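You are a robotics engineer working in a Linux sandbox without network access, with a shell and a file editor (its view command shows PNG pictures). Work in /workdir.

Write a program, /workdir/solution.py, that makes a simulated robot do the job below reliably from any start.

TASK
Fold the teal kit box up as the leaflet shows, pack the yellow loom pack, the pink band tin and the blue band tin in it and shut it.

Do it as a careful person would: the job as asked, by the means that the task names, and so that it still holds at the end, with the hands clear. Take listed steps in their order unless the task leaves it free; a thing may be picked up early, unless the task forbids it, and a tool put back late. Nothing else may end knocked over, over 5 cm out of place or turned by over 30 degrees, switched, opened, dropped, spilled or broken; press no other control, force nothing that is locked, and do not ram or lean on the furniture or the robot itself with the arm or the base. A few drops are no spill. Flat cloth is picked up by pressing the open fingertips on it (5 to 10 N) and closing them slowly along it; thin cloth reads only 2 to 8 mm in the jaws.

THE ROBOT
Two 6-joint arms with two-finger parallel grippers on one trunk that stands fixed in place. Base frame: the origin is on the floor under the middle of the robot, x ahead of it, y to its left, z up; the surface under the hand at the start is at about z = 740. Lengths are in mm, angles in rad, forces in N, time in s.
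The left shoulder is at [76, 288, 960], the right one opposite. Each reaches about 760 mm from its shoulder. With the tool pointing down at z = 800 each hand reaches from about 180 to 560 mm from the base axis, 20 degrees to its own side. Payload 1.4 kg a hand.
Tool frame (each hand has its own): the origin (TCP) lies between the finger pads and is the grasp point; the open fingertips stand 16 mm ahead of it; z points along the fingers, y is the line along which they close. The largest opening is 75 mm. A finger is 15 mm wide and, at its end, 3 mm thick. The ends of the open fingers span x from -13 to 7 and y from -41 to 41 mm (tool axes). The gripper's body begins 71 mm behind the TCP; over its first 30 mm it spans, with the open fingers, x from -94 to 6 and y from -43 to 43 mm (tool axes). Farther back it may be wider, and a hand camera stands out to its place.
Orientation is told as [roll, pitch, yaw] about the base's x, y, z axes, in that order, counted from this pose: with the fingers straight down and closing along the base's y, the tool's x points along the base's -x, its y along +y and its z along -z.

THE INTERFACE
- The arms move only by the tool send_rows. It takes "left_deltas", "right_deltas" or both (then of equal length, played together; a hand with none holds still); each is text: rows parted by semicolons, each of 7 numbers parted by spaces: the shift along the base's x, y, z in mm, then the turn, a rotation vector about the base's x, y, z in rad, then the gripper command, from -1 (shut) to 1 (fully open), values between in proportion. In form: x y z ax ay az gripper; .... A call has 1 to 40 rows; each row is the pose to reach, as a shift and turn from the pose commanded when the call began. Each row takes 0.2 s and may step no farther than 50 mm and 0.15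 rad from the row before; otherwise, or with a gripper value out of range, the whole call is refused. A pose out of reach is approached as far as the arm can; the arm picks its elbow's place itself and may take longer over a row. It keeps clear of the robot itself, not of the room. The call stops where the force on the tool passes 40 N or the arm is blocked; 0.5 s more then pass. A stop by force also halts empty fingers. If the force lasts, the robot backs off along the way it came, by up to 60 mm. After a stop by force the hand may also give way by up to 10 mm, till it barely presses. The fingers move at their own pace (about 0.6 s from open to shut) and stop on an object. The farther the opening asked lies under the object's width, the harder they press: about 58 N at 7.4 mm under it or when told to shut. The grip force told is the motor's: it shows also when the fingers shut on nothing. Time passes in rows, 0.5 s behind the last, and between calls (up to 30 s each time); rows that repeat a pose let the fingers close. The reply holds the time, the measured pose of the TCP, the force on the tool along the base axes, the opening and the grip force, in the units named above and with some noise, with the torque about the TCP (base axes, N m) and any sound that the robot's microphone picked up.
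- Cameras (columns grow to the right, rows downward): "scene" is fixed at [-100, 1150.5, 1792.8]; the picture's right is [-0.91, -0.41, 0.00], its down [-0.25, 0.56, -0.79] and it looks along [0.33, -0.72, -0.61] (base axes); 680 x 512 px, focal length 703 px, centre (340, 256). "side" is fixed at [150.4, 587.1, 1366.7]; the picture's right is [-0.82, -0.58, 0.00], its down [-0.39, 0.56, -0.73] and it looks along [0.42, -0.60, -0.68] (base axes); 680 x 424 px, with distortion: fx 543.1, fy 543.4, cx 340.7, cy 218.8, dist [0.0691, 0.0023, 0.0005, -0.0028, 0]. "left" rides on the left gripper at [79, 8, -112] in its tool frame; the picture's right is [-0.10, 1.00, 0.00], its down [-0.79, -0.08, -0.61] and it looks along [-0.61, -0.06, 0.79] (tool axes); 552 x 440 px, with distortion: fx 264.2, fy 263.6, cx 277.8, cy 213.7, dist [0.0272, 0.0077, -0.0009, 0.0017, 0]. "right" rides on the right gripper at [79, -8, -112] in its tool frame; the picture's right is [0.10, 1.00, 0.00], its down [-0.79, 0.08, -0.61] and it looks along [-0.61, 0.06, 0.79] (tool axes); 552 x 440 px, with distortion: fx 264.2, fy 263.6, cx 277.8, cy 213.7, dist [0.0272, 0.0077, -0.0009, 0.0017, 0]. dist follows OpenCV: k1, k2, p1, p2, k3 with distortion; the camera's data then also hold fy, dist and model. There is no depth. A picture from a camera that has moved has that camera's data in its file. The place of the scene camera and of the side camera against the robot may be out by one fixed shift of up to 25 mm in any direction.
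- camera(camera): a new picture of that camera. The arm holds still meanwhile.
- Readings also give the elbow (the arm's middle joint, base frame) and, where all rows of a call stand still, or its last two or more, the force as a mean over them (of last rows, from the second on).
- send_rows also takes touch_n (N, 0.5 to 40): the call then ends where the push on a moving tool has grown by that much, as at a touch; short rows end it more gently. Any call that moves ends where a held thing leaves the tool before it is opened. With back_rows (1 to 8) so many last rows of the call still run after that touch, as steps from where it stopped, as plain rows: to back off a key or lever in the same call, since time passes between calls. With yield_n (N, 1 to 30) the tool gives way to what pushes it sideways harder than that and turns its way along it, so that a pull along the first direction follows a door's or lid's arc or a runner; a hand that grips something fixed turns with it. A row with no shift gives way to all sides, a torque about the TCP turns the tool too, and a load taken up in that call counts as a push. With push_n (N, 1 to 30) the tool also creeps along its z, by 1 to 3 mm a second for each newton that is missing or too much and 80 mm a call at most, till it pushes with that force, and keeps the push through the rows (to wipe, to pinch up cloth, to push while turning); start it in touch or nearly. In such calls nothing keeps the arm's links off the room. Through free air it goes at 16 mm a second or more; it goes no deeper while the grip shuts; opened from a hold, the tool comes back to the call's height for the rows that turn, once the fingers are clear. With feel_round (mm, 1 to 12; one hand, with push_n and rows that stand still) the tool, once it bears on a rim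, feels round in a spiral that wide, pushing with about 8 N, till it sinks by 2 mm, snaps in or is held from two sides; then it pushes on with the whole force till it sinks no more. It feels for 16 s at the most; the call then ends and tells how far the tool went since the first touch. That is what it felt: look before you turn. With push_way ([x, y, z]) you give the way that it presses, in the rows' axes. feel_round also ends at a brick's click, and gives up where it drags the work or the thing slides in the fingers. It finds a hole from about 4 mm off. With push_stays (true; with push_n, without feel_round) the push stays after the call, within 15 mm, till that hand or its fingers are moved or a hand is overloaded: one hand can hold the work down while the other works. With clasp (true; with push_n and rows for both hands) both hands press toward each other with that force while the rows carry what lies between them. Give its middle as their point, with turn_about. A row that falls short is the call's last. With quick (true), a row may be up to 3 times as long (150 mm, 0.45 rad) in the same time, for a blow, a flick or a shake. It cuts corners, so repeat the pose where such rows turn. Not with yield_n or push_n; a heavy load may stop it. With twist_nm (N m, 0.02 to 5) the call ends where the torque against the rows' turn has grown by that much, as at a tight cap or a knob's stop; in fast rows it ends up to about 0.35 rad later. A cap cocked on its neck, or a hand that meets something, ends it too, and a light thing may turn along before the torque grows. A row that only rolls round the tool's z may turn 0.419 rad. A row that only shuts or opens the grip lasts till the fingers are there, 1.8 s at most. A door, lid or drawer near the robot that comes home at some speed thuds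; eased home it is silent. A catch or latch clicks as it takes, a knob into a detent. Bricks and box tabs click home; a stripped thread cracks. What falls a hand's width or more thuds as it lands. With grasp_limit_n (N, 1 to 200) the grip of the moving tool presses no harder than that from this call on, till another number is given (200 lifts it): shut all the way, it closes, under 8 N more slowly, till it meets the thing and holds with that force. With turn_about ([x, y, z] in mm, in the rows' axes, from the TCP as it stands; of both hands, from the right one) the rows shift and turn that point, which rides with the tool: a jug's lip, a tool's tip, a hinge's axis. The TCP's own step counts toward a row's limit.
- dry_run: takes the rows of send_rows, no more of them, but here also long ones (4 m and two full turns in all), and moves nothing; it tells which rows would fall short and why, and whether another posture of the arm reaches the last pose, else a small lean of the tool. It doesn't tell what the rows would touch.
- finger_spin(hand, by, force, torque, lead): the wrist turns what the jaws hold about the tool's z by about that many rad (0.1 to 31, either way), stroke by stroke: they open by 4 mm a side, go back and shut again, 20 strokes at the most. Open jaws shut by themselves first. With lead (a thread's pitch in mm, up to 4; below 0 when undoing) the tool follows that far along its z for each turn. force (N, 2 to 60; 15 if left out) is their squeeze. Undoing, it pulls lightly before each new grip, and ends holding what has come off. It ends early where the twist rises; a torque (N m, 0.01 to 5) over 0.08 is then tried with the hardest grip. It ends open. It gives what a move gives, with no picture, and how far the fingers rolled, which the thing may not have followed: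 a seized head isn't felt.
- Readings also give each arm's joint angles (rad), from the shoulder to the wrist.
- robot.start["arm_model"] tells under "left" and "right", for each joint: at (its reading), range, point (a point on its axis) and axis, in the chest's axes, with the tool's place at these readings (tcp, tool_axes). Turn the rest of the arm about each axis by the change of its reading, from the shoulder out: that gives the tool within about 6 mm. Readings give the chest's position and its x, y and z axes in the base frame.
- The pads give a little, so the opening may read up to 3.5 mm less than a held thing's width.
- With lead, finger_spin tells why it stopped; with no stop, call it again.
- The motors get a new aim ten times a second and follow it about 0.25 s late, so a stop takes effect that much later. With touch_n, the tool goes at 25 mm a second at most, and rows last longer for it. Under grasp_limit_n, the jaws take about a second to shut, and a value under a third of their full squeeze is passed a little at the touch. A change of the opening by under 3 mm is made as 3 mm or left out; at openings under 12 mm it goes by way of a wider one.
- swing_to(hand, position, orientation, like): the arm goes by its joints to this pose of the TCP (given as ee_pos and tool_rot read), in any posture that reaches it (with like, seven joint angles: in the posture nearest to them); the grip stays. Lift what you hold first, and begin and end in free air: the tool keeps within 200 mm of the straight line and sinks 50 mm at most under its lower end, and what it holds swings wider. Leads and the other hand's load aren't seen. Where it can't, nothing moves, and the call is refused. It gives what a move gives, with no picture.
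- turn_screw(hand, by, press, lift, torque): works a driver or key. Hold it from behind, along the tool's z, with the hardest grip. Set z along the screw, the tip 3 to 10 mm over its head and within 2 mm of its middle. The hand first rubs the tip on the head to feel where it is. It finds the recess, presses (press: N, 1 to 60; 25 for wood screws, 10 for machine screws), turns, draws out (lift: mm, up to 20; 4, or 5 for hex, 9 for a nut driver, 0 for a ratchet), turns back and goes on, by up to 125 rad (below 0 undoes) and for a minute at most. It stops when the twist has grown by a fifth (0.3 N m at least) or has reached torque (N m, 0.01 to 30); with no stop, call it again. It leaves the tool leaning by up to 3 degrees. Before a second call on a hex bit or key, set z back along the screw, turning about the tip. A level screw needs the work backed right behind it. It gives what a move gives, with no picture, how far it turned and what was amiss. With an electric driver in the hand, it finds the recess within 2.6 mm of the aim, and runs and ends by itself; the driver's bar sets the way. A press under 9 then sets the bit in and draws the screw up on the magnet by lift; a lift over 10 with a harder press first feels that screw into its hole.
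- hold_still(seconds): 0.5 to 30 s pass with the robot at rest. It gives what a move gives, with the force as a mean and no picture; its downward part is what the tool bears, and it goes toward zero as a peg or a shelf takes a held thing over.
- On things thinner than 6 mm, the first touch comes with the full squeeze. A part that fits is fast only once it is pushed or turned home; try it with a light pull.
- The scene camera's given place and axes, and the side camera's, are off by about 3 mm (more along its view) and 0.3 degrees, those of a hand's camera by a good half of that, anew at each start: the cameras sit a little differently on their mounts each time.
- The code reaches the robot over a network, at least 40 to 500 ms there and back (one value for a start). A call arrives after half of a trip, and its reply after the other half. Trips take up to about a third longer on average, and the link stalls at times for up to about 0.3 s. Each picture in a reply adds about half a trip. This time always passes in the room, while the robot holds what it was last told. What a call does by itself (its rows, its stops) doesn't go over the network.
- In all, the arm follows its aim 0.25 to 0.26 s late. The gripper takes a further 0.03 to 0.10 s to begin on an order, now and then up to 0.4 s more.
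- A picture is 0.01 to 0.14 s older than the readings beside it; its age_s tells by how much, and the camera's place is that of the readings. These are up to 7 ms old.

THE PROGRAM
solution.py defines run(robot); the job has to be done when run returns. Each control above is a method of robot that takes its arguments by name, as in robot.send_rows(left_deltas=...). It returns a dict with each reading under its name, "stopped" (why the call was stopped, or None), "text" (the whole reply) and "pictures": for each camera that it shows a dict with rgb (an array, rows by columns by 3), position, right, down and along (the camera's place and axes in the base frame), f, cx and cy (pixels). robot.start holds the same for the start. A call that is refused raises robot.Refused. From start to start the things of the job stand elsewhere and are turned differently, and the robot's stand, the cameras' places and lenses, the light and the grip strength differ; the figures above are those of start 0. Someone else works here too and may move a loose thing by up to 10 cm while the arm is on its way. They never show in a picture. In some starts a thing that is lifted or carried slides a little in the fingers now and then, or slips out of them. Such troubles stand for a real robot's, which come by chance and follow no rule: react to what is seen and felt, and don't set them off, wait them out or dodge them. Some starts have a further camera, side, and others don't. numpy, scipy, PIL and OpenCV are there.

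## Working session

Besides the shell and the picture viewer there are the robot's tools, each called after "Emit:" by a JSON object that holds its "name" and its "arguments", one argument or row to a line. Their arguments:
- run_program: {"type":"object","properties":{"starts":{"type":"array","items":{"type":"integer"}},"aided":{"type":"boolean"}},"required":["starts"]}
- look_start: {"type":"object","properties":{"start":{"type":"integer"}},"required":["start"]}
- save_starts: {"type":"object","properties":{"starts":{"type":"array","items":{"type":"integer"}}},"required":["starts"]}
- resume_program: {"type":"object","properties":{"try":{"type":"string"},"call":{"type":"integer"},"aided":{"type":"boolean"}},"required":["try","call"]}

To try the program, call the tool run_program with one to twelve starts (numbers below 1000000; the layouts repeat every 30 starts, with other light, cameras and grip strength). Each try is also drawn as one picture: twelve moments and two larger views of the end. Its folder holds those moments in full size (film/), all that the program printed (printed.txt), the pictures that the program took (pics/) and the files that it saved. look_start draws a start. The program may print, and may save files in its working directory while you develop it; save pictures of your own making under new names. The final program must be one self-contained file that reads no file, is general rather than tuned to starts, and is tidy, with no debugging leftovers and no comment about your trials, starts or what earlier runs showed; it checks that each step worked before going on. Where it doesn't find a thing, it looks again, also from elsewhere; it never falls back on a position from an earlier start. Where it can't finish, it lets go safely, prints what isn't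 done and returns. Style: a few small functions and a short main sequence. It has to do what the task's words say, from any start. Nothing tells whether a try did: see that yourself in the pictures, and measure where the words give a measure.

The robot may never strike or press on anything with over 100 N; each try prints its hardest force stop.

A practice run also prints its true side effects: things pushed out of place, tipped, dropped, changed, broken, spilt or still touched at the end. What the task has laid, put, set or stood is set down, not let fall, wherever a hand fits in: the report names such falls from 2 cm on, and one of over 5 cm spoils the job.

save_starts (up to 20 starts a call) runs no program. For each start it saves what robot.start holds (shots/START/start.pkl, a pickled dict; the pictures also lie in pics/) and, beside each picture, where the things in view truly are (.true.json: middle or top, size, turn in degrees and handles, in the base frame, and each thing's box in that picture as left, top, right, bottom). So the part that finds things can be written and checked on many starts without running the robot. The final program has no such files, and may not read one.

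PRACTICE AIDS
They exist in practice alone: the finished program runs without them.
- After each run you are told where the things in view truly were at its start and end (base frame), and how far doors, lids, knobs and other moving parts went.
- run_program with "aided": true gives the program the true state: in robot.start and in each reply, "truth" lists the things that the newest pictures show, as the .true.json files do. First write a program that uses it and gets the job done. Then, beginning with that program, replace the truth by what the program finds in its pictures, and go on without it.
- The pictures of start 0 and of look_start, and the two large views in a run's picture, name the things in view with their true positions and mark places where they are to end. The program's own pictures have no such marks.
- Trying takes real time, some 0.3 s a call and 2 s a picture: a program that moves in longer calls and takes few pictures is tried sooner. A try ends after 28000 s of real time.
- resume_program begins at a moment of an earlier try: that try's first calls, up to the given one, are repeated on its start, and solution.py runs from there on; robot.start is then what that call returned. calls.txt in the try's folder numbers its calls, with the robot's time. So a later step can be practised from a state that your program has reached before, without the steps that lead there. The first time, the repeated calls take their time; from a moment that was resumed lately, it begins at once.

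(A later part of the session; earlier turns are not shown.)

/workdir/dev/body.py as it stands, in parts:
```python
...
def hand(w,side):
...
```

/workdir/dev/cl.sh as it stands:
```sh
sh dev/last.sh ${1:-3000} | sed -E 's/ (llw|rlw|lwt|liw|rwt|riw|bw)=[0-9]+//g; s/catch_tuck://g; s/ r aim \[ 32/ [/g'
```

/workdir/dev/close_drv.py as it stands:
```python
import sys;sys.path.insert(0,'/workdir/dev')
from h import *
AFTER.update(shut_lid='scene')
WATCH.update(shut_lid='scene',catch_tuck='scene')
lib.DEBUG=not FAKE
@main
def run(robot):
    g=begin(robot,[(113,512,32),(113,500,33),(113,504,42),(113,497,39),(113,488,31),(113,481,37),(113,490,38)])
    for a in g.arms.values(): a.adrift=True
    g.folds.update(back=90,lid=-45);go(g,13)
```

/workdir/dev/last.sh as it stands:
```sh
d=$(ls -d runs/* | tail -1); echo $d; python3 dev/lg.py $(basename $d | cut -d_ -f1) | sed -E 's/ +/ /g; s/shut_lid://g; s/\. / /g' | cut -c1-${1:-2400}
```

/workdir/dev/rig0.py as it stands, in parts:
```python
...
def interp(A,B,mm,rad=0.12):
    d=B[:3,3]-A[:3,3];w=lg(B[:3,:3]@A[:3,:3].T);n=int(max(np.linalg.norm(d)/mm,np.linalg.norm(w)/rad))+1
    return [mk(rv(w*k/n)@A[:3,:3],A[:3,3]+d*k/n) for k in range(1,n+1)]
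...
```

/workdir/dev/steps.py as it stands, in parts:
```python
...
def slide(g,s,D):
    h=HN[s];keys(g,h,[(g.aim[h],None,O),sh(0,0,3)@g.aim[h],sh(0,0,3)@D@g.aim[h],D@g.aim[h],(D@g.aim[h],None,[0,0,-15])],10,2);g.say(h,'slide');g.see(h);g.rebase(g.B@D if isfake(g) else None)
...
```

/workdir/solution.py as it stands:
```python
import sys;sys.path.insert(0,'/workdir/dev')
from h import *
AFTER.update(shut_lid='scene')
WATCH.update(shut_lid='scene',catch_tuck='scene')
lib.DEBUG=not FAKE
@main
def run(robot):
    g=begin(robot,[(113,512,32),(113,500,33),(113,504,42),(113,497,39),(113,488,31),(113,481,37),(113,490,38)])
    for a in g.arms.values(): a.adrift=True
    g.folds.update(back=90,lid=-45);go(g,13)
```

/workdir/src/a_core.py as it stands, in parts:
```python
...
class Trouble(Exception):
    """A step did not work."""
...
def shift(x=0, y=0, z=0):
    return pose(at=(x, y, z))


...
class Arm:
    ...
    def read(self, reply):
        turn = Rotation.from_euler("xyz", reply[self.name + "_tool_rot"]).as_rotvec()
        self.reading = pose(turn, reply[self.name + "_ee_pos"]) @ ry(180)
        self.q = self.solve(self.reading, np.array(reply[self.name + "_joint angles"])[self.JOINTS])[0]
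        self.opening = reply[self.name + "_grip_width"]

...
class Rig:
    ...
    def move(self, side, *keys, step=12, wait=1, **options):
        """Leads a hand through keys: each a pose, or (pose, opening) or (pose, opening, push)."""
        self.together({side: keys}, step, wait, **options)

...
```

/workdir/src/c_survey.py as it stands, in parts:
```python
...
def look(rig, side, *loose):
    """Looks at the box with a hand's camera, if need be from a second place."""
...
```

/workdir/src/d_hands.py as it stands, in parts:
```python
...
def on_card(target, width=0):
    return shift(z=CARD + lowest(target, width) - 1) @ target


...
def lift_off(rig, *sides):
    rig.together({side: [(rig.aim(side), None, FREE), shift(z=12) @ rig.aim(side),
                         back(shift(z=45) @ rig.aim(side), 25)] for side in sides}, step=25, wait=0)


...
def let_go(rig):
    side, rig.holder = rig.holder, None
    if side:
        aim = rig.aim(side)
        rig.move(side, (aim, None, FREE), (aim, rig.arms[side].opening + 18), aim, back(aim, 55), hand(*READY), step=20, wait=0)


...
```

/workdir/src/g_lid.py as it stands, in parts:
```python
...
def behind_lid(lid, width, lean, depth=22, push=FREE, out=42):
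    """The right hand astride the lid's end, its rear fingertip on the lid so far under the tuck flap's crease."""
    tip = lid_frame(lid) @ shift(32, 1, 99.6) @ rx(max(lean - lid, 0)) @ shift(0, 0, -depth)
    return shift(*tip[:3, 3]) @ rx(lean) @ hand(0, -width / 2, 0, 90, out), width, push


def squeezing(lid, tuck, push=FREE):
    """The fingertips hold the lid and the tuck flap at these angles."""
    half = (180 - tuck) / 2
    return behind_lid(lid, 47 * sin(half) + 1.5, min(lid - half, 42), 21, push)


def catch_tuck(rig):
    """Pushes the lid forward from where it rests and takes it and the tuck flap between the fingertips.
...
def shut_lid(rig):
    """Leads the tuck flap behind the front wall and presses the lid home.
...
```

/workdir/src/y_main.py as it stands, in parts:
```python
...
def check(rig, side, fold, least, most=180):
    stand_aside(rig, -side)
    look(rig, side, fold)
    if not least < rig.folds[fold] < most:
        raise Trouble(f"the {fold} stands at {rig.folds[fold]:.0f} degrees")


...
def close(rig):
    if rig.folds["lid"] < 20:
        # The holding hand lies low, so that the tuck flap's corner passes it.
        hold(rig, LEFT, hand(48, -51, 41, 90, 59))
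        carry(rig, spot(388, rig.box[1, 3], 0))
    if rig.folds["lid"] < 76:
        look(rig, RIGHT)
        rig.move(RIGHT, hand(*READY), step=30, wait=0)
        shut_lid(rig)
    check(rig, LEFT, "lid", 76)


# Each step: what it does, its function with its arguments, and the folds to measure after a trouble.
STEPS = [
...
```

```bash
cd /workdir && sed -n 1,50p src/d_hands.py; sh dev/cl.sh 6000; ls runs/124*/ | head -50
```

```text
# ---------------------------------------------------------------- holding and moving the box

READY = (190, -25, 110, 50, 25, 12)


def lowest(target, width=0):
    """How far the lowest corner of the fingertips lies under the point between them."""
    return -min((target[:3, :3] @ (x, y, 0))[2] for x in (-5, 6) for y in (-3 - width / 2, 3 + width / 2))


def on_card(target, width=0):
    return shift(z=CARD + lowest(target, width) - 1) @ target


def press(rig, target, width, force):
    """Sets the right hand's fingertips down and presses."""
    rig.move(RIGHT, (back(shift(z=35) @ target, 55), width, FREE), shift(z=12) @ target, step=30, wait=0)
    rig.move(RIGHT, target, (target, None, (0, 0, -1.5)), (target, None, (0, 0, -force)), step=5)


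def press_on(rig, x, y):
    """Holds flat card down with two fingertips, the right hand leaning out of the other's way."""
    turn = np.interp(rig.box[:2, 3].sum(), (500, 620), (0, -25))
    press(rig, on_card(shift(x, y) @ rz(turn) @ hand(yaw=90, out=38), 64), 64, 18)


def lift_off(rig, *sides):
    rig.together({side: [(rig.aim(side), None, FREE), shift(z=12) @ rig.aim(side),
                         back(shift(z=45) @ rig.aim(side), 25)] for side in sides}, step=25, wait=0)


def drag(rig, goal, sides=(LEFT, RIGHT), force=5):
    """Slides the open blank to a new place under the fingertips."""
    starts, ends, far = {}, {}, np.clip((rig.box[0, 3] - 290) / 100, 0, 1)
    for side in sides:
        turned = seen_from(rig, side, spot(0, 0)) @ hand(yaw=75, out=28, front=12 * far)
        turned[:3, 3] = 0
        place = (112 - side * np.interp(rig.box[1, 3], (90, 170), (30, 0)), 25 - 35 * far, 0)
        starts[side] = shift(*place) @ on_card(turned)
        ends[side] = shift(*apply(seen_from(rig, side, goal), place)) @ on_card(turned)
    rig.together({side: [(back(at, 70), 0, FREE), shift(z=12) @ at] for side, at in starts.items()}, step=30, wait=0)
    rig.together({side: [at, (at, None, (0, 0, -1.5)), (at, None, (0, 0, -force))] for side, at in starts.items()}, step=5)
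    keys = {}
    for side in sides:
        way, off = ends[side][:3, 3] - starts[side][:3, 3], rig.tip(side)[:3, 3] - starts[side][:3, 3]
        off, push = shift(*off[:2]), force * (0.36 * way / max(norm(way), 5) - (0, 0, 1))
        keys[side] = [(off @ starts[side], None, push), off @ ends[side]]
    rig.together(keys, step=12)
runs/124_start33
== start33
[500] #13 | agreeing 391 [506] -1,-1 -1 | agreeing 195 [518] 0,-1 0 | [520] > shut_lid | [522] 81 [ 108.1 103.8] at [ 32.3 108.1 104.5] F [ 0 0.4 0.2] w 70.1 | [523] 0,-1 0 l=-44 tf=72 | [525] 83 [ -9 151.3] at [ 31.9 -12.3 150.3] F [ 0.1 -1.5 0.2] w 70.1 | [526] 0,-1 0 l=21 tf=72 | [528] 84 [ 5 143.6] at [ 32.7 0.8 143.6] F [0.3 0.9 0.3] w 38.0 | [529] 0,-2 -1 l=21 tf=72 | [531] 87 [ 6.9 129.8] at [ 33.2 -3.6 126.6] F [ 0 0.3 -2 ] w 32.1 | [532] 0,-2 -1 l=30 tf=92 | [534] 87 [ 1.6 121.7] at [ 35.2 -15.8 111.3] F [ 1 0.9 -1.7] w 26.5 | [535] 0,-2 -1 l=43 tf=110 | [537] 87 [ -2.8 113.6] at [ 35.8 -23 99.8] F [ 0.8 1.9 -2.4] w 18.6 | [538] 0,-2 -1 l=53 tf=130 | [540] 99 [ -2.8 113.6] at [ 35.4 -23.3 100.5] F [ 0.7 1.2 -1.8] w 18.6 | [541] 0,-2 -1 l=53 tf=130 | [545] 101 [ -21 91.4] at [ 40.2 -31.6 75.6] F [ 0 0.4 -1.1] w 18.5 | [546] 8,8 -4 l=71 tf=124 | [548] 102 [ -32.5 66 ] at [ 37.7 -35.6 61.1] F [-1.5 1.9 -4 ] w 21.4 | [549] 6,10 -4 l=80 tf=111 | [551] 103 [ -52 46.3] at [ 35 -50.5 47.8] F [ -2.4 0.9 -12.4] w 51.7 | [552] 5,-16 -8 fw=85 l=92 tf=96 | [554] 108 [ -41.1 125 ] at [ 32.5 -41.4 124 ] F [ 0.1 0 0.3] w 51.6 | [555] 5,-18 -5 fw=88 l=72 tf=99 | [556] 5,-18 -5 fw=88 l=72 tf=99 | agreeing 388 {l: 71} [561] -1,1 0 fw=88 l=72 tf=99 | Trying to shut the lid: the lid stands at 71 degrees | at close:90 check:9 | agreeing 396 {l: 71} [572] -1,1 0 fw=88 l=72 tf=99 | agreeing 280 [583] 0,1 0 fw=88 l=72 tf=99 | [585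] > shut_lid | [587] 81 [ -41.6 104.8] at [ 32.1 -44 104.7] F [0.1 0.1 0.5] w 70.2 | [588] 0,1 0 fw=88 l=72 tf=99 | [590] 83 [ -47.6 104.8] at [ 32.7 -47.6 103.5] F [ 0.3 0.1 0.2] w 70.2 | [591] 0,1 0 fw=88 l=72 tf=99 | [593] 84 [ -31.6 103.4] at [ 32.2 -31.3 102.5] F [ 0.3 0.1 0.2] w 38.0 | [594] 0,1 0 fw=88 l=72 tf=99 | [596] 87 [ -26.7 97.2] at [ 34.3 -23 94.5] F [ 0.7 0.2 0.9] w 35.0 | [597] 0,1 0 fw=88 l=72 tf=99 | [599] 87 [ -22.9 95.5] at [ 34.3 -20.2 93.2] F [ 0.2 0.4 0.7] w 26.3 | [600] 0,1 0 fw=88 l=72 tf=99 | [602] 87 [ -18.8 95.1] at [ 34.2 -17.1 93.1] F [ 0.1 0 0.3] w 19.6 | [603] 0,1 0 fw=88 l=72 tf=99 | [605] 99 [ -18.8 95.1] at [ 35.8 -22.7 88.4] F [ 0.7 -1 0.4] w 19.6 | [606] 0,0 0 fw=88 l=72 tf=99 | [608] 101 [ -21 91.4] at [ 36.6 -24.5 84.3] F [0.6 0.4 0.8] w 19.6 | [609] 0,0 0 l=75 tf=99 | [611] 102 [ -32.5 66 ] at [ 38.2 -34.3 60.7] F [-2 1.6 -4.2] w 22.4 | [612] -1,0 0 l=91 tf=88 | [614] 103 [ -52 46.3] at [ 30.7 -51.6 54.7] F [ -5.7 3.4 -17.9] w 51.7 | [615] -3,-18 -7 l=91 tf=88 | Trying to shut the lid: the lid does not go down | at close:89 107 | agreeing 378 {l: 81} [628] 1,-1 0 l=91 tf=88 | agreeing 416 {l: 83} [641] 0,-1 0 l=91 tf=88
calls.txt
film
film.png
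log.txt
pics
printed.txt
solution.py
st500.pkl
st502.pkl
st504.pkl
st506.pkl
st508.pkl
st510.pkl
st512.pkl
st514.pkl
st516.pkl
st518.pkl
st520.pkl
st522.pkl
st523.pkl
st525.pkl
st526.pkl
st528.pkl
st529.pkl
st531.pkl
st532.pkl
st534.pkl
st535.pkl
st537.pkl
st538.pkl
st540.pkl
st541.pkl
st543.pkl
st545.pkl
st546.pkl
st548.pkl
st549.pkl
st551.pkl
st552.pkl
st554.pkl
st555.pkl
st556.pkl
st558.pkl
st560.pkl
st561.pkl
st563.pkl
st565.pkl
st567.pkl
st569.pkl
st571.pkl
```

```bash
cd /workdir && cat src/c_survey.py; cat src/h_goods.py; diff bak/src_112/g_lid.py src/g_lid.py | head -60
```

```text
# ---------------------------------------------------------------- finding the blank

def spot(x, y, turn=0):
    """A box frame at a place on the table, turned by so much from facing the robot."""
    return shift(x, y, TABLE) @ rz(turn - 90)


def seen_from(rig, side, frame):
    """Turns hand poses in another box frame into poses in the present one."""
    flip = np.diag([side, 1, 1, 1.0])
    return flip @ inv(rig.box) @ frame @ flip


def stand_aside(rig, *sides):
    keys = {}
    for side in sides:
        frame = spot(330, np.clip(rig.box[1, 3], 0, 200))
        keys[side] = [(seen_from(rig, side, frame) @ hand(260, -20, 170, 30, 5, 15), None, FREE)]
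    rig.together(keys, step=40, wait=0)


def locate(rig, view, *loose, reach=110):
    """Finds the box anew in a picture and measures the loose folds; tells whether it is seen clearly."""
    fits = []
    for box in (rig.box, *(search(view, rig.box, rig.folds, reach, 25, without) for without in {(), loose})):
        folds = dict(rig.folds)
        for name in loose:
            folds[name] = max(range(-50, 140, 3), key=lambda angle: agreement(view, box, {**folds, name: angle}))
        fits.append(refine(view, box, folds, loose))
    _, box, folds, agreeing = max(fits, key=lambda fit: fit[3])
    if DEBUG: print('agreeing', agreeing, end='')
    if agreeing > 115:
        rig.box, rig.folds = box, folds
    return agreeing > 115


def look(rig, side, *loose):
    """Looks at the box with a hand's camera, if need be from a second place."""
    for place, reach in (((75, -40, 165, 25, 12, 20), 110), ((130, -20, 175, 45, 20, 20), 170)):
        frame = spot(np.clip(rig.box[0, 3], 365, 400), rig.box[1, 3])
        rig.move(side, (seen_from(rig, side, frame) @ hand(*place), 0, FREE), step=35, wait=2)
        if locate(rig, rig.view(side), *loose, reach=reach):
            return
    raise Trouble("the box is not seen clearly")


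def find_blank(rig, views):
    """Takes the blank's rough pose from the picture that shows it best."""
    found = [(search(view, spot(360, 130), {}, 240, 60), view) for view in views]
    box, view = max(found, key=lambda each: agreement(each[1], each[0], {}))
    seen = agreement(view, box, {}) > 220
    rig.box = box if seen else spot(360, 130)
    return seen


def calibrate(rig, side):
    """Looks at the blank from several postures to learn where the hand truly is."""
    arm, misfit = rig.arms[side], 0
    frame = spot(np.clip(rig.box[0, 3] + 40, 365, 390), np.clip(rig.box[1, 3], 40, 160 if side == LEFT else 110))
    for x, y, z, *turns in ((75, -40, 165, 25, 12, 20), (30, -30, 120, 0, 0, 15), (90, -20, 85, -10, 40, 5),
                            (30, 0, 70, 10, 0, 28), (60, -20, 110, 45, -5, 15), (110, 10, 80, 50, 25, 22),
                            (130, 30, 110, 90, 10, 10), (100, 0, 70, 90, 38, 10), (70, 20, 70, 70, 15, -8)):
        rig.move(side, (seen_from(rig, side, frame) @ hand(x, y, z, *turns), 30), step=35, wait=2)
        view = rig.view(side)
        view.pose = rig.box @ inv(search(view, rig.box, {}, 40 if arm.sightings else 90, 10)) @ view.pose
        camera, _, _, agreeing = refine(view, rig.box, {}, camera_spread=(0.05, 15), box_spread=0.01)
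        if agreeing > 110:
            misfit = arm.learn(view.mount, camera)
    stand_aside(rig, side)
    if DEBUG: print('calibrated', side, len(arm.sightings), round(misfit, 1))
    return len(arm.sightings) >= 6 and misfit < 12


def survey(rig):
    """Finds the blank and calibrates both arms on it; begins anew if it did not lie still meanwhile."""
    views = [View(picture) for picture in rig.robot.start["pictures"].values()]
    for _ in range(4):
        seen = find_blank(rig, views)
        stand_aside(rig, LEFT, RIGHT)
        if seen and calibrate(rig, LEFT) and calibrate(rig, RIGHT):
            # The box was only roughly found: what both arms agree on as their offset is rather the box's.
            common = np.zeros(18)
            common[8:11] = np.mean([arm.error[8:11] for arm in rig.arms.values()], 0)
            rig.box = before = inv(rig.arms[LEFT].base(common)) @ rig.box
            for arm in rig.arms.values():
                arm.correct(arm.error - common)
            look(rig, LEFT)
            if DEBUG: print('still', difference(before, rig.box)[0])
            if steps(before, rig.box, 7, 0.05) == 1:
                return
        stand_aside(rig, LEFT, RIGHT)
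        for arm in rig.arms.values():
            arm.sightings = []
            arm.correct(np.zeros(18))
        views = [rig.view(name) for name in rig.robot.start["pictures"]]
    raise Trouble("the flat box was not seen clearly")


# ---------------------------------------------------------------- the goods

# For each thing: its hue, its least saturation, its length and width, and from where to where up it is coloured.
GOODS = {"yellow loom pack": (52, 0.5, 70, 34, 0, 20), "pink band tin": (338, 0.2, 42, 42, 13, 19),
         "blue band tin": (220, 0.3, 42, 42, 13, 19)}
# For each thing: its x in the box, the hand's yaw there, and the least and most that it may lean there.
SLOTS = dict(zip(GOODS, ((0, 0, 5, 33), (-46, 90, 22, 32), (46, 90, 4, 12))))
BOARD = 8.0
CORNER = np.array([150.0, -580.0])


def top_view(view, height):
    """Hue, saturation and brightness at a height over the table, a pixel a mm; the table is white."""
    grey = view.rgb[::4, ::4].reshape(-1, 3) + 1
    grey = grey[(grey.min(1) > 0.7 * grey.max(1)) & (grey.mean(1) > np.median(grey))]
    x, y = np.mgrid[:600, :850] + CORNER[:, None, None]
    pixels = view.project(np.dstack([x, y, np.full_like(x, TABLE + height)])).astype(np.float32)
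    flat = cv2.remap(view.rgb / np.median(grey, 0), pixels, None, cv2.INTER_LINEAR)
    return cv2.cvtColor(cv2.GaussianBlur(flat, (0, 0), 1), cv2.COLOR_RGB2HSV)


def find_thing(view, name, support=BOARD - 1):
    """The pose of a thing's underside, y along its length, if the picture shows most of its outline."""
    hue, saturation, length, width, low, high = GOODS[name]
    hsv = top_view(view, support + high)
    off = np.abs((hsv[..., 0] - hue + 180) % 360 - 180)
    mask = np.float32((off < (11 if length > width else 20)) & (hsv[..., 1] > saturation) & (hsv[..., 2] > 0.1))
    blobs, best = cv2.GaussianBlur(mask, (0, 0), 14), (0.6 if length > width else 0.3, None)
    if length > width:
        rim, turns = np.array(symmetric([(width / 2, -length / 2), (width / 2, length / 2)])), range(0, 180, 3)
    else:
        rim, turns = np.array([(cos(angle), sin(angle)) for angle in range(0, 360, 10)]) * width / 2, [0]
    for _ in range(3):
        peak = cv2.minMaxLoc(blobs)[3]
        cv2.circle(blobs, peak, 55, 0, -1)
        around, middle = cv2.getRectSubPix(mask, (201, 201), peak), CORNER + peak[::-1]
        skirt = (view.pose[:2, 3] - middle) * (high - low) / (view.pose[2, 3] - TABLE - support - low)
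        for turn in turns:
            top = rim @ rz(turn)[:2, :2].T + 70
            hull = cv2.convexHull(np.int32(np.vstack([top, top + skirt])[:, ::-1] * 8))
            shape = cv2.fillConvexPoly(np.zeros((141, 141), np.float32), hull, 1, shift=3)
            kernel = cv2.GaussianBlur(shape, (0, 0), 2) - cv2.GaussianBlur(shape, (0, 0), 5)
            _, score, _, at = cv2.minMaxLoc(cv2.matchTemplate(around, kernel / (kernel * shape).sum(), cv2.TM_CCORR))
            if score > best[0]:
                best = score, shift(*(middle + at[::-1] - 30), TABLE + support) @ rz(turn)
    if DEBUG: print(name[:4], round(best[0], 2), end=' ')
    return best[1]


DEBUG = False


def find_goods(rig, *names):
    """Looks over the table, from one place after another, till all of these are seen."""
    for x, y, yaw, front in ((350, -250, 0, 20), (380, -140, 20, 20), (360, -380, -10, 15), (310, -200, 0, 0),
                             (480, -200, 20, 25), (310, -350, 0, 0), (480, -330, 0, 25), (310, -80, 30, 0)):
        rig.move(RIGHT, (inv(rig.box) @ spot(x, y) @ hand(0, 0, 140, yaw, 0, front), 75, FREE), step=35, wait=2)
        view = rig.view(RIGHT)
        seen = {name: find_thing(view, name) for name in names}
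        rig.places.update({name: place for name, place in seen.items() if place is not None})
        names = [name for name in names if seen[name] is None]
        if not names:
            return
    raise Trouble("not found: the " + " and the ".join(names))


def lies_in_box(rig, name):
    """Looks into the box: whether the thing is on its floor."""
    rig.move(RIGHT, (hand(10, 15, 105, 0, 5, 16), 75, FREE), step=30, wait=2)
    view = rig.view(RIGHT)
    locate(rig, view)
    place = find_thing(view, name, CARD)
    if DEBUG and place is not None: print('in box at', (inv(rig.box) @ place)[:2, 3], round(heading(inv(rig.box) @ place)), end=' ')
    return place is not None and np.all(np.abs((inv(rig.box) @ place)[:2, 3]) < (68, 36))


def grip_on(rig, name, place):
    """The hand's pose on a thing: leaning as it will in the box, with the camera clear of the trunk."""
    arm, (length, width) = rig.arms[RIGHT], GOODS[name][2:4]
    easy = arm.reach(spot(380, -200, -25) @ hand(z=40, front=15), arm.q)
    for lean in sorted(range(-20, 46, 5), key=lambda lean: abs(lean - np.mean(SLOTS[name][2:]))):
        grips = [place @ rz(turn) @ hand(z=4, front=lean) for turn in range(0, 360, 180 if length > width else 15)]
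        grips = [grip for grip in grips if apply(grip, [(83, -8, -138), (-44, 0, -250)])[:, 0].min() > 205]
        postures = [(arm.reach(shift(z=62) @ grip, easy, 0.1), arm.reach(grip, easy, 0.1), grip) for grip in grips]
        options = [(norm(q - easy), grip) for above, q, grip in postures if above is not None and q is not None]
        if options:
            return inv(rig.box) @ min(options, key=lambda option: option[0])[1]
    raise Trouble(f"the {name} is out of reach")


def take(rig, name):
    """Goes over a thing, looks again from there till it is where it was thought to be, and grips it gently."""
    width = GOODS[name][3]
    rig.move(RIGHT, hand(*READY), step=30, wait=0)
    for _ in range(4):
        expected = rig.places[name]
        rig.move(RIGHT, (shift(z=60) @ grip_on(rig, name, expected), width + 28, FREE), step=30, wait=2)
        place = find_thing(rig.view(RIGHT), name)
        if place is None:
            find_goods(rig, name)
            continue
        rig.places[name] = place
        if norm(difference(place, expected)[0]) < 15:
            break
    else:
        raise Trouble(f"the {name} is not seen clearly")
    grip = grip_on(rig, name, place)
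    rig.move(RIGHT, shift(z=30) @ grip, grip, shift(z=-5) @ grip, step=8)
    above = rig.tip(RIGHT)[2, 3] - grip[2, 3]
    if above > 12:
        raise Trouble(f"a finger came down on the {name}")
    rig.move(RIGHT, shift(z=above + 1) @ grip, wait=0)
    if not width - 7 < rig.grasp(RIGHT, 10) < width + 4:
        raise Trouble(f"the {name} is not between the fingers")
    rig.load = name
    rig.lifted.add(name)
    rig.move(RIGHT, shift(z=45) @ rig.aim(RIGHT), wait=0)


def set_down(rig, target):
    """Lowers the carried thing till it stands, opens and rises."""
    rig.move(RIGHT, shift(z=6) @ target, (target, None, (0, 0, -2)), step=7)
    if rig.tip(RIGHT)[2, 3] - target[2, 3] > 12:
        raise Trouble(f"something is in the way of the {rig.load}")
    rig.load = None
    rig.move(RIGHT, (target, rig.arms[RIGHT].opening + 14, FREE), target, target, shift(z=40) @ target, step=20, wait=0)
    rig.move(RIGHT, shift(z=64) @ target, step=20, wait=0, grasp_limit_n=200)


def put(rig, name):
    """Carries the held thing in front of the lid's wing into the box and sets it down."""
    x, yaw, least, most = SLOTS[name]
    lean = np.clip(-np.degrees(np.arcsin(rig.aim(RIGHT)[2, 0])), least, most)
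    slot = shift(x, 3) @ rz(yaw) @ hand(z=CARD + 3, front=lean)
    over = shift(0, -15, 82) @ slot
    rig.move(RIGHT, shift(185 - x, -5) @ over, over, step=20, wait=2)
    locate(rig, rig.view(RIGHT))
    rig.move(RIGHT, over, shift(z=66) @ slot, wait=2)
    rig.move(RIGHT, shift(z=30) @ slot, step=7)
    if rig.tip(RIGHT)[2, 3] > 47 or rig.arms[RIGHT].opening < GOODS[name][3] - 7:
        raise Trouble(f"the {name} does not go into the box")
    set_down(rig, slot)
15c15
<     """Pinches a straight wing and turns it forward."""
---
>     """Pinches a wing that stands out and turns it forward."""
19c19,20
<     rig.move(side, (back(held(0), 70), 45, FREE), held(0), (held(0), 0), step=20, wait=2)
---
>     start = held(rig.folds.get(("wing", side), 0))
>     rig.move(side, (back(start, 70), 45, FREE), start, (start, 0), step=20, wait=2)
33c34,35
<     rig.move(side, jaws(-22, 5, 4.5), step=6, wait=2)
---
>     rig.move(side, jaws(-22, 3, 3.5), step=6, wait=2)
>     caught = rig.arms[side].opening > 3.9
35c37,39
<     rig.folds["wing", side] = 92
---
>     rig.folds["wing", side] = 92 if caught else 20
>     if not caught:
>         raise Trouble("the finger passed by a wing")
51,53c55,90
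< def shut_lid(rig):
<     """Draws the lid forward by its tuck flap, leads that behind the front wall and presses the lid home."""
<     turned = hand(yaw=90, out=29)
---
> def behind_lid(lid, width, lean, depth=22, push=FREE, out=42):
>     """The right hand astride the lid's end, its rear fingertip on the lid so far under the tuck flap's crease."""
>     tip = lid_frame(lid) @ shift(32, 1, 99.6) @ rx(max(lean - lid, 0)) @ shift(0, 0, -depth)
>     return shift(*tip[:3, 3]) @ rx(lean) @ hand(0, -width / 2, 0, 90, out), width, push
> 
> 
> def squeezing(lid, tuck, push=FREE):
>     """The fingertips hold the lid and the tuck flap at these angles."""
>     half = (180 - tuck) / 2
>     return behind_lid(lid, 47 * sin(half) + 1.5, min(lid - half, 42), 21, push)
> 
> 
> def catch_tuck(rig):
>     """Pushes the lid forward from where it rests and takes it and the tuck flap between the fingertips.
>     The flap is bent before it can meet the hand that holds the box."""
>     rest = np.clip(rig.folds["lid"], -48, 20 if rig.holder else 52)
> 
>     def push(lid, along=0):
>         return rx(lid)[:3, :3] @ (0, -np.interp(lid - rest, (0, 25, 65), (0, 1.4, 2.2)), -along)
> 
>     def pushing(lid, width=70):
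>         lean, depth, out = (np.interp(lid, (-44, -15, 20, 52), values)
>                             for values in ((13, 8, -29, -5), (9, 14, 11, 18), (29, 32, 42, 42)))
>         return behind_lid(lid, width, lean, depth, push(lid), out)
> 
>     start = shift(0, np.interp(rest, (-44, 0, 52), (18, 12, 6))) @ pushing(rest)[0]
>     rig.move(RIGHT, (shift(110, 0, 45) @ start, 70, FREE), back(start, 50), start, step=20)
>     lid = max(rest, 20)
>     rig.move(RIGHT, *map(pushing, np.linspace(rest, lid, 7)))
>     rig.move(RIGHT, pushing(lid, 38), step=6, wait=2)
>     for least, tuck, along in ((22, 95, 2), (28, 115, 3), (35, 135, 3)):
>         lid = max(rest, least)
>         rig.move(RIGHT, squeezing(lid, tuck, push(lid, along if rig.holder else 1)), step=6, wait=2)
>     if rig.arms[RIGHT].opening > 25:
>         raise Trouble("the tuck flap stands edgewise between the fingers")
```

```bash
cd /workdir && cp -r src bak/src_124 && python3 - <<'E'
import re
p='src/g_lid.py';s=open(p).read()
i=s.index('def shut_lid(rig):')
s=s[:i]+'''def shut_lid(rig):
    """Leads the tuck flap behind the front wall; the front finger then rises clear while the rear one presses on.
    The push is steep, since the box is no longer held and would slide."""
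    rest, down = rig.folds["lid"], np.array([0, 0, -1.0])
    lid = catch_tuck(rig)
    force = np.interp(rest, (0, 50), (2.8, 1.5))
    rig.move(RIGHT, squeezing(lid, 135, force * (down + (0, -0.25, 0))), wait=0)
    let_go(rig)
    for lid in np.arange(54, 88, 2.5):
        rig.move(RIGHT, squeezing(lid, 135, force * down), step=8)
        if rig.tip(RIGHT)[2, 3] < 69:
            break
    rig.move(RIGHT, behind_lid(lid + 3, 26, 20, 23, force * down), behind_lid(lid + 7, 34, 0, 25, force * down),
             *[behind_lid(90, 34, -6, 28, force * down) for force in (4, 8)], step=6)
    rig.folds.update(lid=88, tuck=102)
    rig.move(RIGHT, behind_lid(90, 34, -6, 28), shift(z=60) @ behind_lid(90, 34, 10, 28)[0], wait=0)


def press_lid(rig):
    """Presses the lid home near its front edge, once the tuck flap is in."""
    home = on_card(shift(12, -36, 50.75) @ hand(0, 0, 0, 0, 10, 15), 20)
    rig.move(RIGHT, (shift(z=60) @ home, 20, FREE), shift(z=36) @ home, step=30, wait=0)
    rig.move(RIGHT, (shift(z=22) @ home, None, (0, 0, -1.5)), home, (home, None, (0, 0, -10)), step=6)
    if rig.tip(RIGHT)[2, 3] - home[2, 3] > 7:
        raise Trouble("the lid does not go down")
    rig.folds.update(lid=88, tuck=102)
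    lift_off(rig, RIGHT)
'''
open(p,'w').write(s)
p='src/y_main.py';s=open(p).read()
a=s.index('    if rig.folds["lid"] < 76:');b=s.index('# Each step')
s=s[:a]+'''    if rig.folds["lid"] < 64:
        look(rig, RIGHT)
        rig.move(RIGHT, hand(*READY), step=30, wait=0)
        shut_lid(rig)
    check(rig, RIGHT, "lid", 64)
    press_lid(rig)
    check(rig, LEFT, "lid", 76)


'''+s[b:]
open(p,'w').write(s)
E
sed -i "s/WATCH.update(shut_lid='scene',catch_tuck='scene')/WATCH.update(shut_lid='scene',catch_tuck='scene',press_lid='scene')/; s/AFTER.update(shut_lid='scene')/AFTER.update(shut_lid='scene',press_lid='scene')/" dev/close_drv.py; cp dev/close_drv.py solution.py; cat dev/fk.py; python3 dev/fk.py 2,3,12,9,1,7,8; sed -n 1,60p src/b_see.py
```

```text
"""python3 dev/fk.py 0,1,2 : kinematic check of solution.py"""
import os,sys,runpy,traceback;os.environ['FAKE']='1';sys.path.insert(0,'/workdir/dev')
from h import *
os.makedirs('/tmp/fk',exist_ok=True);os.chdir('/tmp/fk')
for n in (range(30) if sys.argv[1]=='all' else eval('['+sys.argv[1]+']')):
    r=Fake(n)
    try: runpy.run_path(sys.argv[2] if len(sys.argv)>2 else '/workdir/solution.py')['run'](r);e='ok'
    except Trouble as x: e='FAIL '+str(x)+' '+' '.join(f'{t.name}:{t.lineno}' for t in traceback.extract_tb(x.__traceback__) if ('/src/' in t.filename and 'a_core' not in t.filename) or 'solution' in t.filename)
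    print(n,e,round(r.t),'s',*[f'| {k} {v}' for k,v in r.worst.items()],flush=True)
2 ok 83 s | shut_lid:102r beam33 beam32
3 ok 83 s
12 ok 83 s
9 ok 84 s
1 ok 83 s
7 ok 83 s
8 ok 83 s


# ---------------------------------------------------------------- the box's shape

def symmetric(half):
    return half + [(-x, y) for x, y in reversed(half)]


def blank_panels():
    """For each panel of the flat blank: its parent, a point of its crease, its way out, its rim."""
    panels = {
        "floor": (None, (0, 0), (0, 1), symmetric([(85.7, -51), (85.7, 51)])),
        "front": ("floor", (0, -51), (0, -1), symmetric([(7.5, -94), (10.5, -101.2), (83.3, -101.2), (83.3, -51)])),
        "back": ("floor", (0, 51), (0, 1), symmetric([(83.3, 51), (83.3, 100), (77.2, 101)])),
        "lid": ("back", (0, 101), (0, 1), symmetric([(77.2, 101), (77.2, 200.6)])),
        "tuck": ("lid", (0, 200.6), (0, 1), symmetric([(72, 200.6), (72, 228), (65.6, 241.5), (52, 245.8)]))}
    ear = [(83.3, 53), (129.8, 56.7), (129.8, 83.8), (105, 98.3), (83.3, 99.6)]
    wing = [(77.2, 103.5), (86, 106), (96.4, 113), (107.5, 127), (118.5, 146), (118.5, 182), (77.2, 196.5)]
    for side in NAME:
        for name, parent, rim in (
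                ("front ear", "front", [(x, -y) for x, y in ear]), ("back ear", "back", ear), ("wing", "lid", wing),
                ("outer", "floor", [(85.7, -52.6), (135.7, -52.6), (135.7, 52.6), (85.7, 52.6)]),
                ("top", ("outer", side), [(135.7, -48.8), (140.4, -48.6), (140.4, 48.6), (135.7, 48.8)]),
                ("inner", ("top", side), [(140.4, -48.6), (189, -45.7), (189, 45.7), (140.4, 48.6)])):
            rim = [(side * x, y) for x, y in rim]
            panels[name, side] = parent, rim[0], (side, 0), rim
    return panels


def rim_samples(rim, spacing=3.0):
    """Points along a rim, each with the rim's direction and its outward normal."""
    rim = np.array(rim, float)
    sense = np.sign(cv2.contourArea(rim.astype(np.float32), True))
    for a, b in zip(rim, np.roll(rim, -1, 0)):
        along = (b - a) / norm(b - a)
        for t in np.linspace(0, 1, int(norm(b - a) / spacing) + 2)[:-1]:
            yield [*(a + t * (b - a)), 0], [*along, 0], [sense * along[1], -sense * along[0], 0]


PANELS = blank_panels()
RIMS = [np.array(list(rim_samples(panel[3]))) for panel in PANELS.values()]
OWNER = np.concatenate([np.full(len(rim), i) for i, rim in enumerate(RIMS)])
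SAMPLES = np.concatenate(RIMS)


def panel_frames(folds):
    frames = {None: shift(z=CARD / 2)}
    for name, (parent, crease, way, _) in PANELS.items():
        turn = np.radians(folds.get(name, 0)) * np.array([way[1], -way[0], 0])
        frames[name] = frames[parent] @ shift(*crease) @ pose(turn) @ shift(*np.negative(crease))
    return np.array([frames[name] for name in PANELS])


def placed(frames, owner, points):
    return np.einsum("nij,nj->ni", frames[owner, :3, :3], points) + frames[owner, :3, 3]


# ---------------------------------------------------------------- seeing the box

class View:
```

```bash
cd /workdir && sed -i 's/rig.tip(RIGHT)\[2, 3\] < 69/rig.tip(RIGHT)[2, 3] < 73/' src/g_lid.py && sed -i 's/rig.folds\["lid"\] < 64/rig.folds["lid"] < 62/; s/check(rig, RIGHT, "lid", 64)/check(rig, RIGHT, "lid", 62)/' src/y_main.py && python3 dev/fk.py 3
```

```text
3 ok 82 s
```

Emit:
{"name": "resume_program", "arguments": {
  "try": "113_start33",
  "call": 500,
  "aided": true
}}

```text
start 33: the program ran to its end; ended at 878 s after 88 calls; force stops 0; side effects: none; picture: runs/125_start33/film.png
truly, at the start (base frame, mm): teal kit box middle [405.0, -4.0, 741.0], turned -71.0 degrees; yellow loom pack middle [502.0, -392.0, 758.0], turned -152.0 degrees; teal kit box inside top [409.0, -3.0, 742.0], turned -71.0 degrees; pink band tin middle [431.0, -260.0, 757.0], turned -152.0 degrees; blue band tin middle [466.0, -326.0, 757.0], turned -152.0 degrees; teal kit box front wall middle [333.0, -28.0, 741.0], turned to 0.0 degrees (shut 90.0, open 0.0); teal kit box left front ear middle [300.0, 72.0, 741.0], turned to -0.0 degrees (shut 90.0, open 0.0); teal kit box left outer wall middle [369.0, 101.0, 741.0], turned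 to -0.0 degrees (shut 90.0, open 0.0); teal kit box left wall top middle [360.0, 127.0, 741.0], turned to -0.0 degrees (shut 90.0, open 0.0); teal kit box right front ear middle [368.0, -127.0, 741.0], turned to -0.0 degrees (shut 90.0, open 0.0); teal kit box left inner wall middle [352.0, 152.0, 741.0], turned to -0.0 degrees (shut 90.0, open 0.0); teal kit box left back ear middle [441.0, 120.0, 741.0], turned to 0.0 degrees (shut 90.0, open 0.0); teal kit box right outer wall middle [440.0, -109.0, 741.0], turned to -0.0 degrees (shut 90.0, open 0.0); teal kit box back wall middle [477.0, 21.0, 741.0], turned to -0.0 degrees (shut 90.0, open 0.0); teal kit box right wall top middle [449.0, -135.0, 741.0], turned to -0.0 degrees (shut 90.0, open 0.0); teal kit box right inner wall middle [458.0, -160.0, 741.0], turned to -0.0 degrees (shut 90.0, open 0.0)
truly, at the end (base frame, mm): teal kit box middle [406.0, 55.0, 741.0], turned -93.0 degrees; yellow loom pack middle [400.0, 54.0, 752.0], turned 177.0 degrees; pink band tin middle [406.0, 97.0, 751.0], turned -32.0 degrees; blue band tin middle [404.0, 5.0, 751.0], turned -18.0 degrees; teal kit box right wall top middle [401.0, -29.0, 791.0], turned to 94.4 degrees (shut 90.0, open 0.0); teal kit box left wall top middle [411.0, 139.0, 791.0], turned to 95.4 degrees (shut 90.0, open 0.0); teal kit box left front ear middle [382.0, 140.0, 765.0], turned to 89.4 degrees (shut 90.0, open 0.0); teal kit box right outer wall middle [401.0, -31.0, 766.0], turned to 89.5 degrees (shut 90.0, open 0.0); teal kit box left outer wall middle [411.0, 141.0, 766.0], turned to 89.5 degrees (shut 90.0, open 0.0); teal kit box right inner wall middle [401.0, -26.0, 766.0], turned to 84.8 degrees (shut 90.0, open 0.0); teal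 kit box right lid wing middle [400.0, -21.0, 771.0], turned to 95.6 degrees (shut 90.0, open 0.0); teal kit box left inner wall middle [411.0, 136.0, 766.0], turned to 83.7 degrees (shut 90.0, open 0.0); teal kit box left lid wing middle [410.0, 131.0, 771.0], turned to 93.1 degrees (shut 90.0, open 0.0); party goods board middle [467.0, -326.0, 744.0], turned -152.0 degrees; teal kit box front wall middle [355.0, 58.0, 766.0], turned to 89.3 degrees (shut 90.0, open 0.0); teal kit box tuck flap middle [357.0, 58.0, 765.0], turned to 88.3 degrees (shut 90.0, open 0.0)
truly, parts that move: teal kit box front wall turns from 90 (shut) to 0 (open) degrees: 0 at the start, 0 to 90.4 on the way, 89.3 at the end; teal kit box left front ear turns from 90 (shut) to 0 (open) degrees: -0 at the start, -0 to 89.4 on the way, 89.4 at the end; teal kit box left outer wall turns from 90 (shut) to 0 (open) degrees: -0 at the start, -0 to 89.5 on the way, 89.5 at the end; teal kit box left wall top turns from 90 (shut) to 0 (open) degrees: -0 at the start, -0 to 95.4 on the way, 95.4 at the end; teal kit box right front ear turns from 90 (shut) to 0 (open) degrees: -0 at the start, -0 to 89.4 on the way, 89.4 at the end; teal kit box left inner wall turns from 90 (shut) to 0 (open) degrees: -0 at the start, -0 to 84 on the way, 83.7 at the end; teal kit box left back ear turns from 90 (shut) to 0 (open) degrees: 0 at the start, 0 to 0 on the way, 0 at the end; teal kit box right outer wall turns from 90 (shut) to 0 (open) degrees: -0 at the start, -0 to 89.5 on the way, 89.5 at the end
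finished
```

```bash
cd /workdir && sh dev/cl.sh 6000
```

```text
runs/125_start33
== start33
[500] #13 | agreeing 393 [506] -1,-1 -1 | agreeing 193 [518] 0,0 0 | [520] > shut_lid | [522] 81 [ 108.1 103.8] at [ 31.3 108.5 105.1] F [0.1 0.1 0.3] w 70.1 | [523] 0,0 0 l=-44 tf=72 | [525] 83 [ -9 151.3] at [ 32.5 -12.4 149.9] F [0 -1.4 0.2] w 70.1 | [526] 0,0 0 l=20 tf=72 | [528] 84 [ 5 143.6] at [ 33.2 0.8 143.5] F [0.2 -1.4 0.5] w 38.0 | [529] 1,-1 -1 l=21 tf=71 | [531] 87 [ 6.9 129.8] at [ 33.3 -4.8 125.5] F [ 0.4 0.3 -1.8] w 32.1 | [532] 1,-1 -1 l=30 tf=93 | [534] 87 [ 1.6 121.7] at [ 35.3 -15.7 110.9] F [ 0.7 1.4 -1.9] w 26.7 | [535] 1,-1 -1 l=43 tf=110 | [537] 87 [ -2.8 113.6] at [ 35.9 -23.2 100.1] F [ 0.5 2.1 -2.5] w 18.6 | [538] 1,-1 -1 l=53 tf=130 | [540] 99 [ -2.8 113.6] at [ 35.5 -23.4 100.6] F [ 0.5 1.5 -1.5] w 18.6 | [541] 1,-1 -1 l=53 tf=130 | [545] 102 [ -20.3 92.7] at [ 39.3 -29.9 78.7] F [ 0.5 0.2 0.8] w 18.6 | [546] 7,10 -4 l=69 tf=121 | [548] 102 [ -22.1 89.5] at [ 39.2 -31.5 75.6] F [0 0.5 -1.2] w 18.6 | [549] 7,10 -4 l=71 tf=119 | [551] 102 [ -23.7 86.3] at [ 39.1 -33.1 71.4] F [ 1 0.4 0.5] w 18.6 | [552] 7,10 -4 l=74 tf=119 | [554] 105 [ -37.5 53.5] at [ 38.2 -39.3 54.1] F [-2.6 0.5 -9.9] w 33.9 | [555] 5,10 -3 l=91 tf=88 | [557] 108 [ -37.3 108.8] at [ 32.5 -37.5 108.1] F [ 0.4 0.2 0 ] w 34.1 | [558] 4,11 -3 l=91 tf=88 | [559] 4,11 -3 l=91 tf=88 | agreeing 277 {l: 84} [564] -2,-1 0 l=91 tf=88 | [564] > press_lid | [566] press_lid:114 r aim [ 12 -36 91.] at [ 11.7 -34.5 91.6] F [0.3 0 0.1] w 20.0 | [567] -2,-1 0 l=91 tf=88 | [569] press_lid:115 r aim [ 12 -36 55.] at [ 16.8 -40.5 50.4] F [0.1 0.2 -9.1] w 19.9 | [570] -2,-1 0 l=91 tf=88 | [573] -2,-1 0 l=91 tf=88 | agreeing 409 {l: 83} [578] 0,-1 0 l=91 tf=88
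```

Emit:
{"name": "resume_program", "arguments": {
  "try": "113_start42",
  "call": 504,
  "aided": true
}}

```text
start 42: the program ran to its end; ended at 785 s after 88 calls; force stops 0; side effects: none; picture: runs/126_start42/film.png
truly, at the start (base frame, mm): teal kit box middle [381.0, 54.0, 741.0], turned -86.0 degrees; yellow loom pack middle [412.0, -181.0, 760.0], turned -15.0 degrees; teal kit box inside top [385.0, 54.0, 742.0], turned -86.0 degrees; pink band tin middle [373.0, -325.0, 758.0], turned -15.0 degrees; blue band tin middle [393.0, -253.0, 759.0], turned -15.0 degrees; teal kit box front wall middle [305.0, 48.0, 741.0], turned to 0.0 degrees (shut 90.0, open 0.0); party goods board middle [393.0, -253.0, 745.0], turned -15.0 degrees; teal kit box left front ear middle [300.0, 154.0, 741.0], turned to -0.0 degrees (shut 90.0, open 0.0); teal kit box right front ear middle [314.0, -57.0, 741.0], turned to 0.0 degrees (shut 90.0, open 0.0); teal kit box right inner wall middle [392.0, -111.0, 741.0], turned to -0.1 degrees (shut 90.0, open 0.0); teal kit box left outer wall middle [373.0, 164.0, 741.0], turned to -0.0 degrees (shut 90.0, open 0.0); teal kit box right wall top middle [390.0, -84.0, 741.0], turned to -0.1 degrees (shut 90.0, open 0.0); teal kit box right outer wall middle [388.0, -57.0, 741.0], turned to 0.0 degrees (shut 90.0, open 0.0); teal kit box left wall top middle [372.0, 192.0, 741.0], turned to 0.0 degrees (shut 90.0, open 0.0); teal kit box back wall middle [457.0, 59.0, 741.0], turned to -0.0 degrees (shut 90.0, open 0.0); teal kit box left inner wall middle [370.0, 218.0, 741.0], turned to 0.0 degrees (shut 90.0, open 0.0)
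truly, at the end (base frame, mm): teal kit box middle [405.0, 62.0, 741.0], turned -93.0 degrees; yellow loom pack middle [399.0, 63.0, 752.0], turned -2.0 degrees; teal kit box inside top [409.0, 62.0, 742.0], turned -93.0 degrees; pink band tin middle [405.0, 104.0, 751.0], turned 135.0 degrees; blue band tin middle [405.0, 11.0, 751.0], turned 103.0 degrees; party goods board middle [394.0, -252.0, 744.0], turned -16.0 degrees; teal kit box right wall top middle [401.0, -21.0, 791.0], turned to 92.5 degrees (shut 90.0, open 0.0); teal kit box left wall top middle [409.0, 146.0, 791.0], turned to 94.8 degrees (shut 90.0, open 0.0); teal kit box left front ear middle [379.0, 147.0, 765.0], turned to 89.4 degrees (shut 90.0, open 0.0); teal kit box right front ear middle [372.0, -20.0, 765.0], turned to 89.4 degrees (shut 90.0, open 0.0); teal kit box right outer wall middle [401.0, -24.0, 766.0], turned to 89.5 degrees (shut 90.0, open 0.0); teal kit box left outer wall middle [409.0, 148.0, 766.0], turned to 89.5 degrees (shut 90.0, open 0.0); teal kit box right inner wall middle [401.0, -19.0, 766.0], turned to 86.7 degrees (shut 90.0, open 0.0); teal kit box right lid wing middle [401.0, -14.0, 771.0], turned to 93.4 degrees (shut 90.0, open 0.0); teal kit box left lid wing middle [407.0, 139.0, 771.0], turned to 91.8 degrees (shut 90.0, open 0.0); teal kit box left inner wall middle [409.0, 143.0, 766.0], turned to 84.3 degrees (shut 90.0, open 0.0)
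truly, parts that move: teal kit box front wall turns from 90 (shut) to 0 (open) degrees: 0 at the start, 0 to 90.2 on the way, 89.2 at the end; teal kit box left front ear turns from 90 (shut) to 0 (open) degrees: -0 at the start, -0 to 172 on the way, 89.4 at the end; teal kit box right front ear turns from 90 (shut) to 0 (open) degrees: 0 at the start, 0 to 172 on the way, 89.4 at the end; teal kit box right inner wall turns from 90 (shut) to 0 (open) degrees: -0.1 at the start, -0.1 to 105.2 on the way, 86.7 at the end; teal kit box left outer wall turns from 90 (shut) to 0 (open) degrees: -0 at the start, -0 to 90.5 on the way, 89.5 at the end; teal kit box right wall top turns from 90 (shut) to 0 (open) degrees: -0.1 at the start, -0.3 to 100.4 on the way, 92.5 at the end; teal kit box right outer wall turns from 90 (shut) to 0 (open) degrees: 0 at the start, -0.2 to 90.5 on the way, 89.5 at the end; teal kit box left wall top turns from 90 (shut) to 0 (open) degrees: 0 at the start, -0.3 to 100.6 on the way, 94.8 at the end
finished
```

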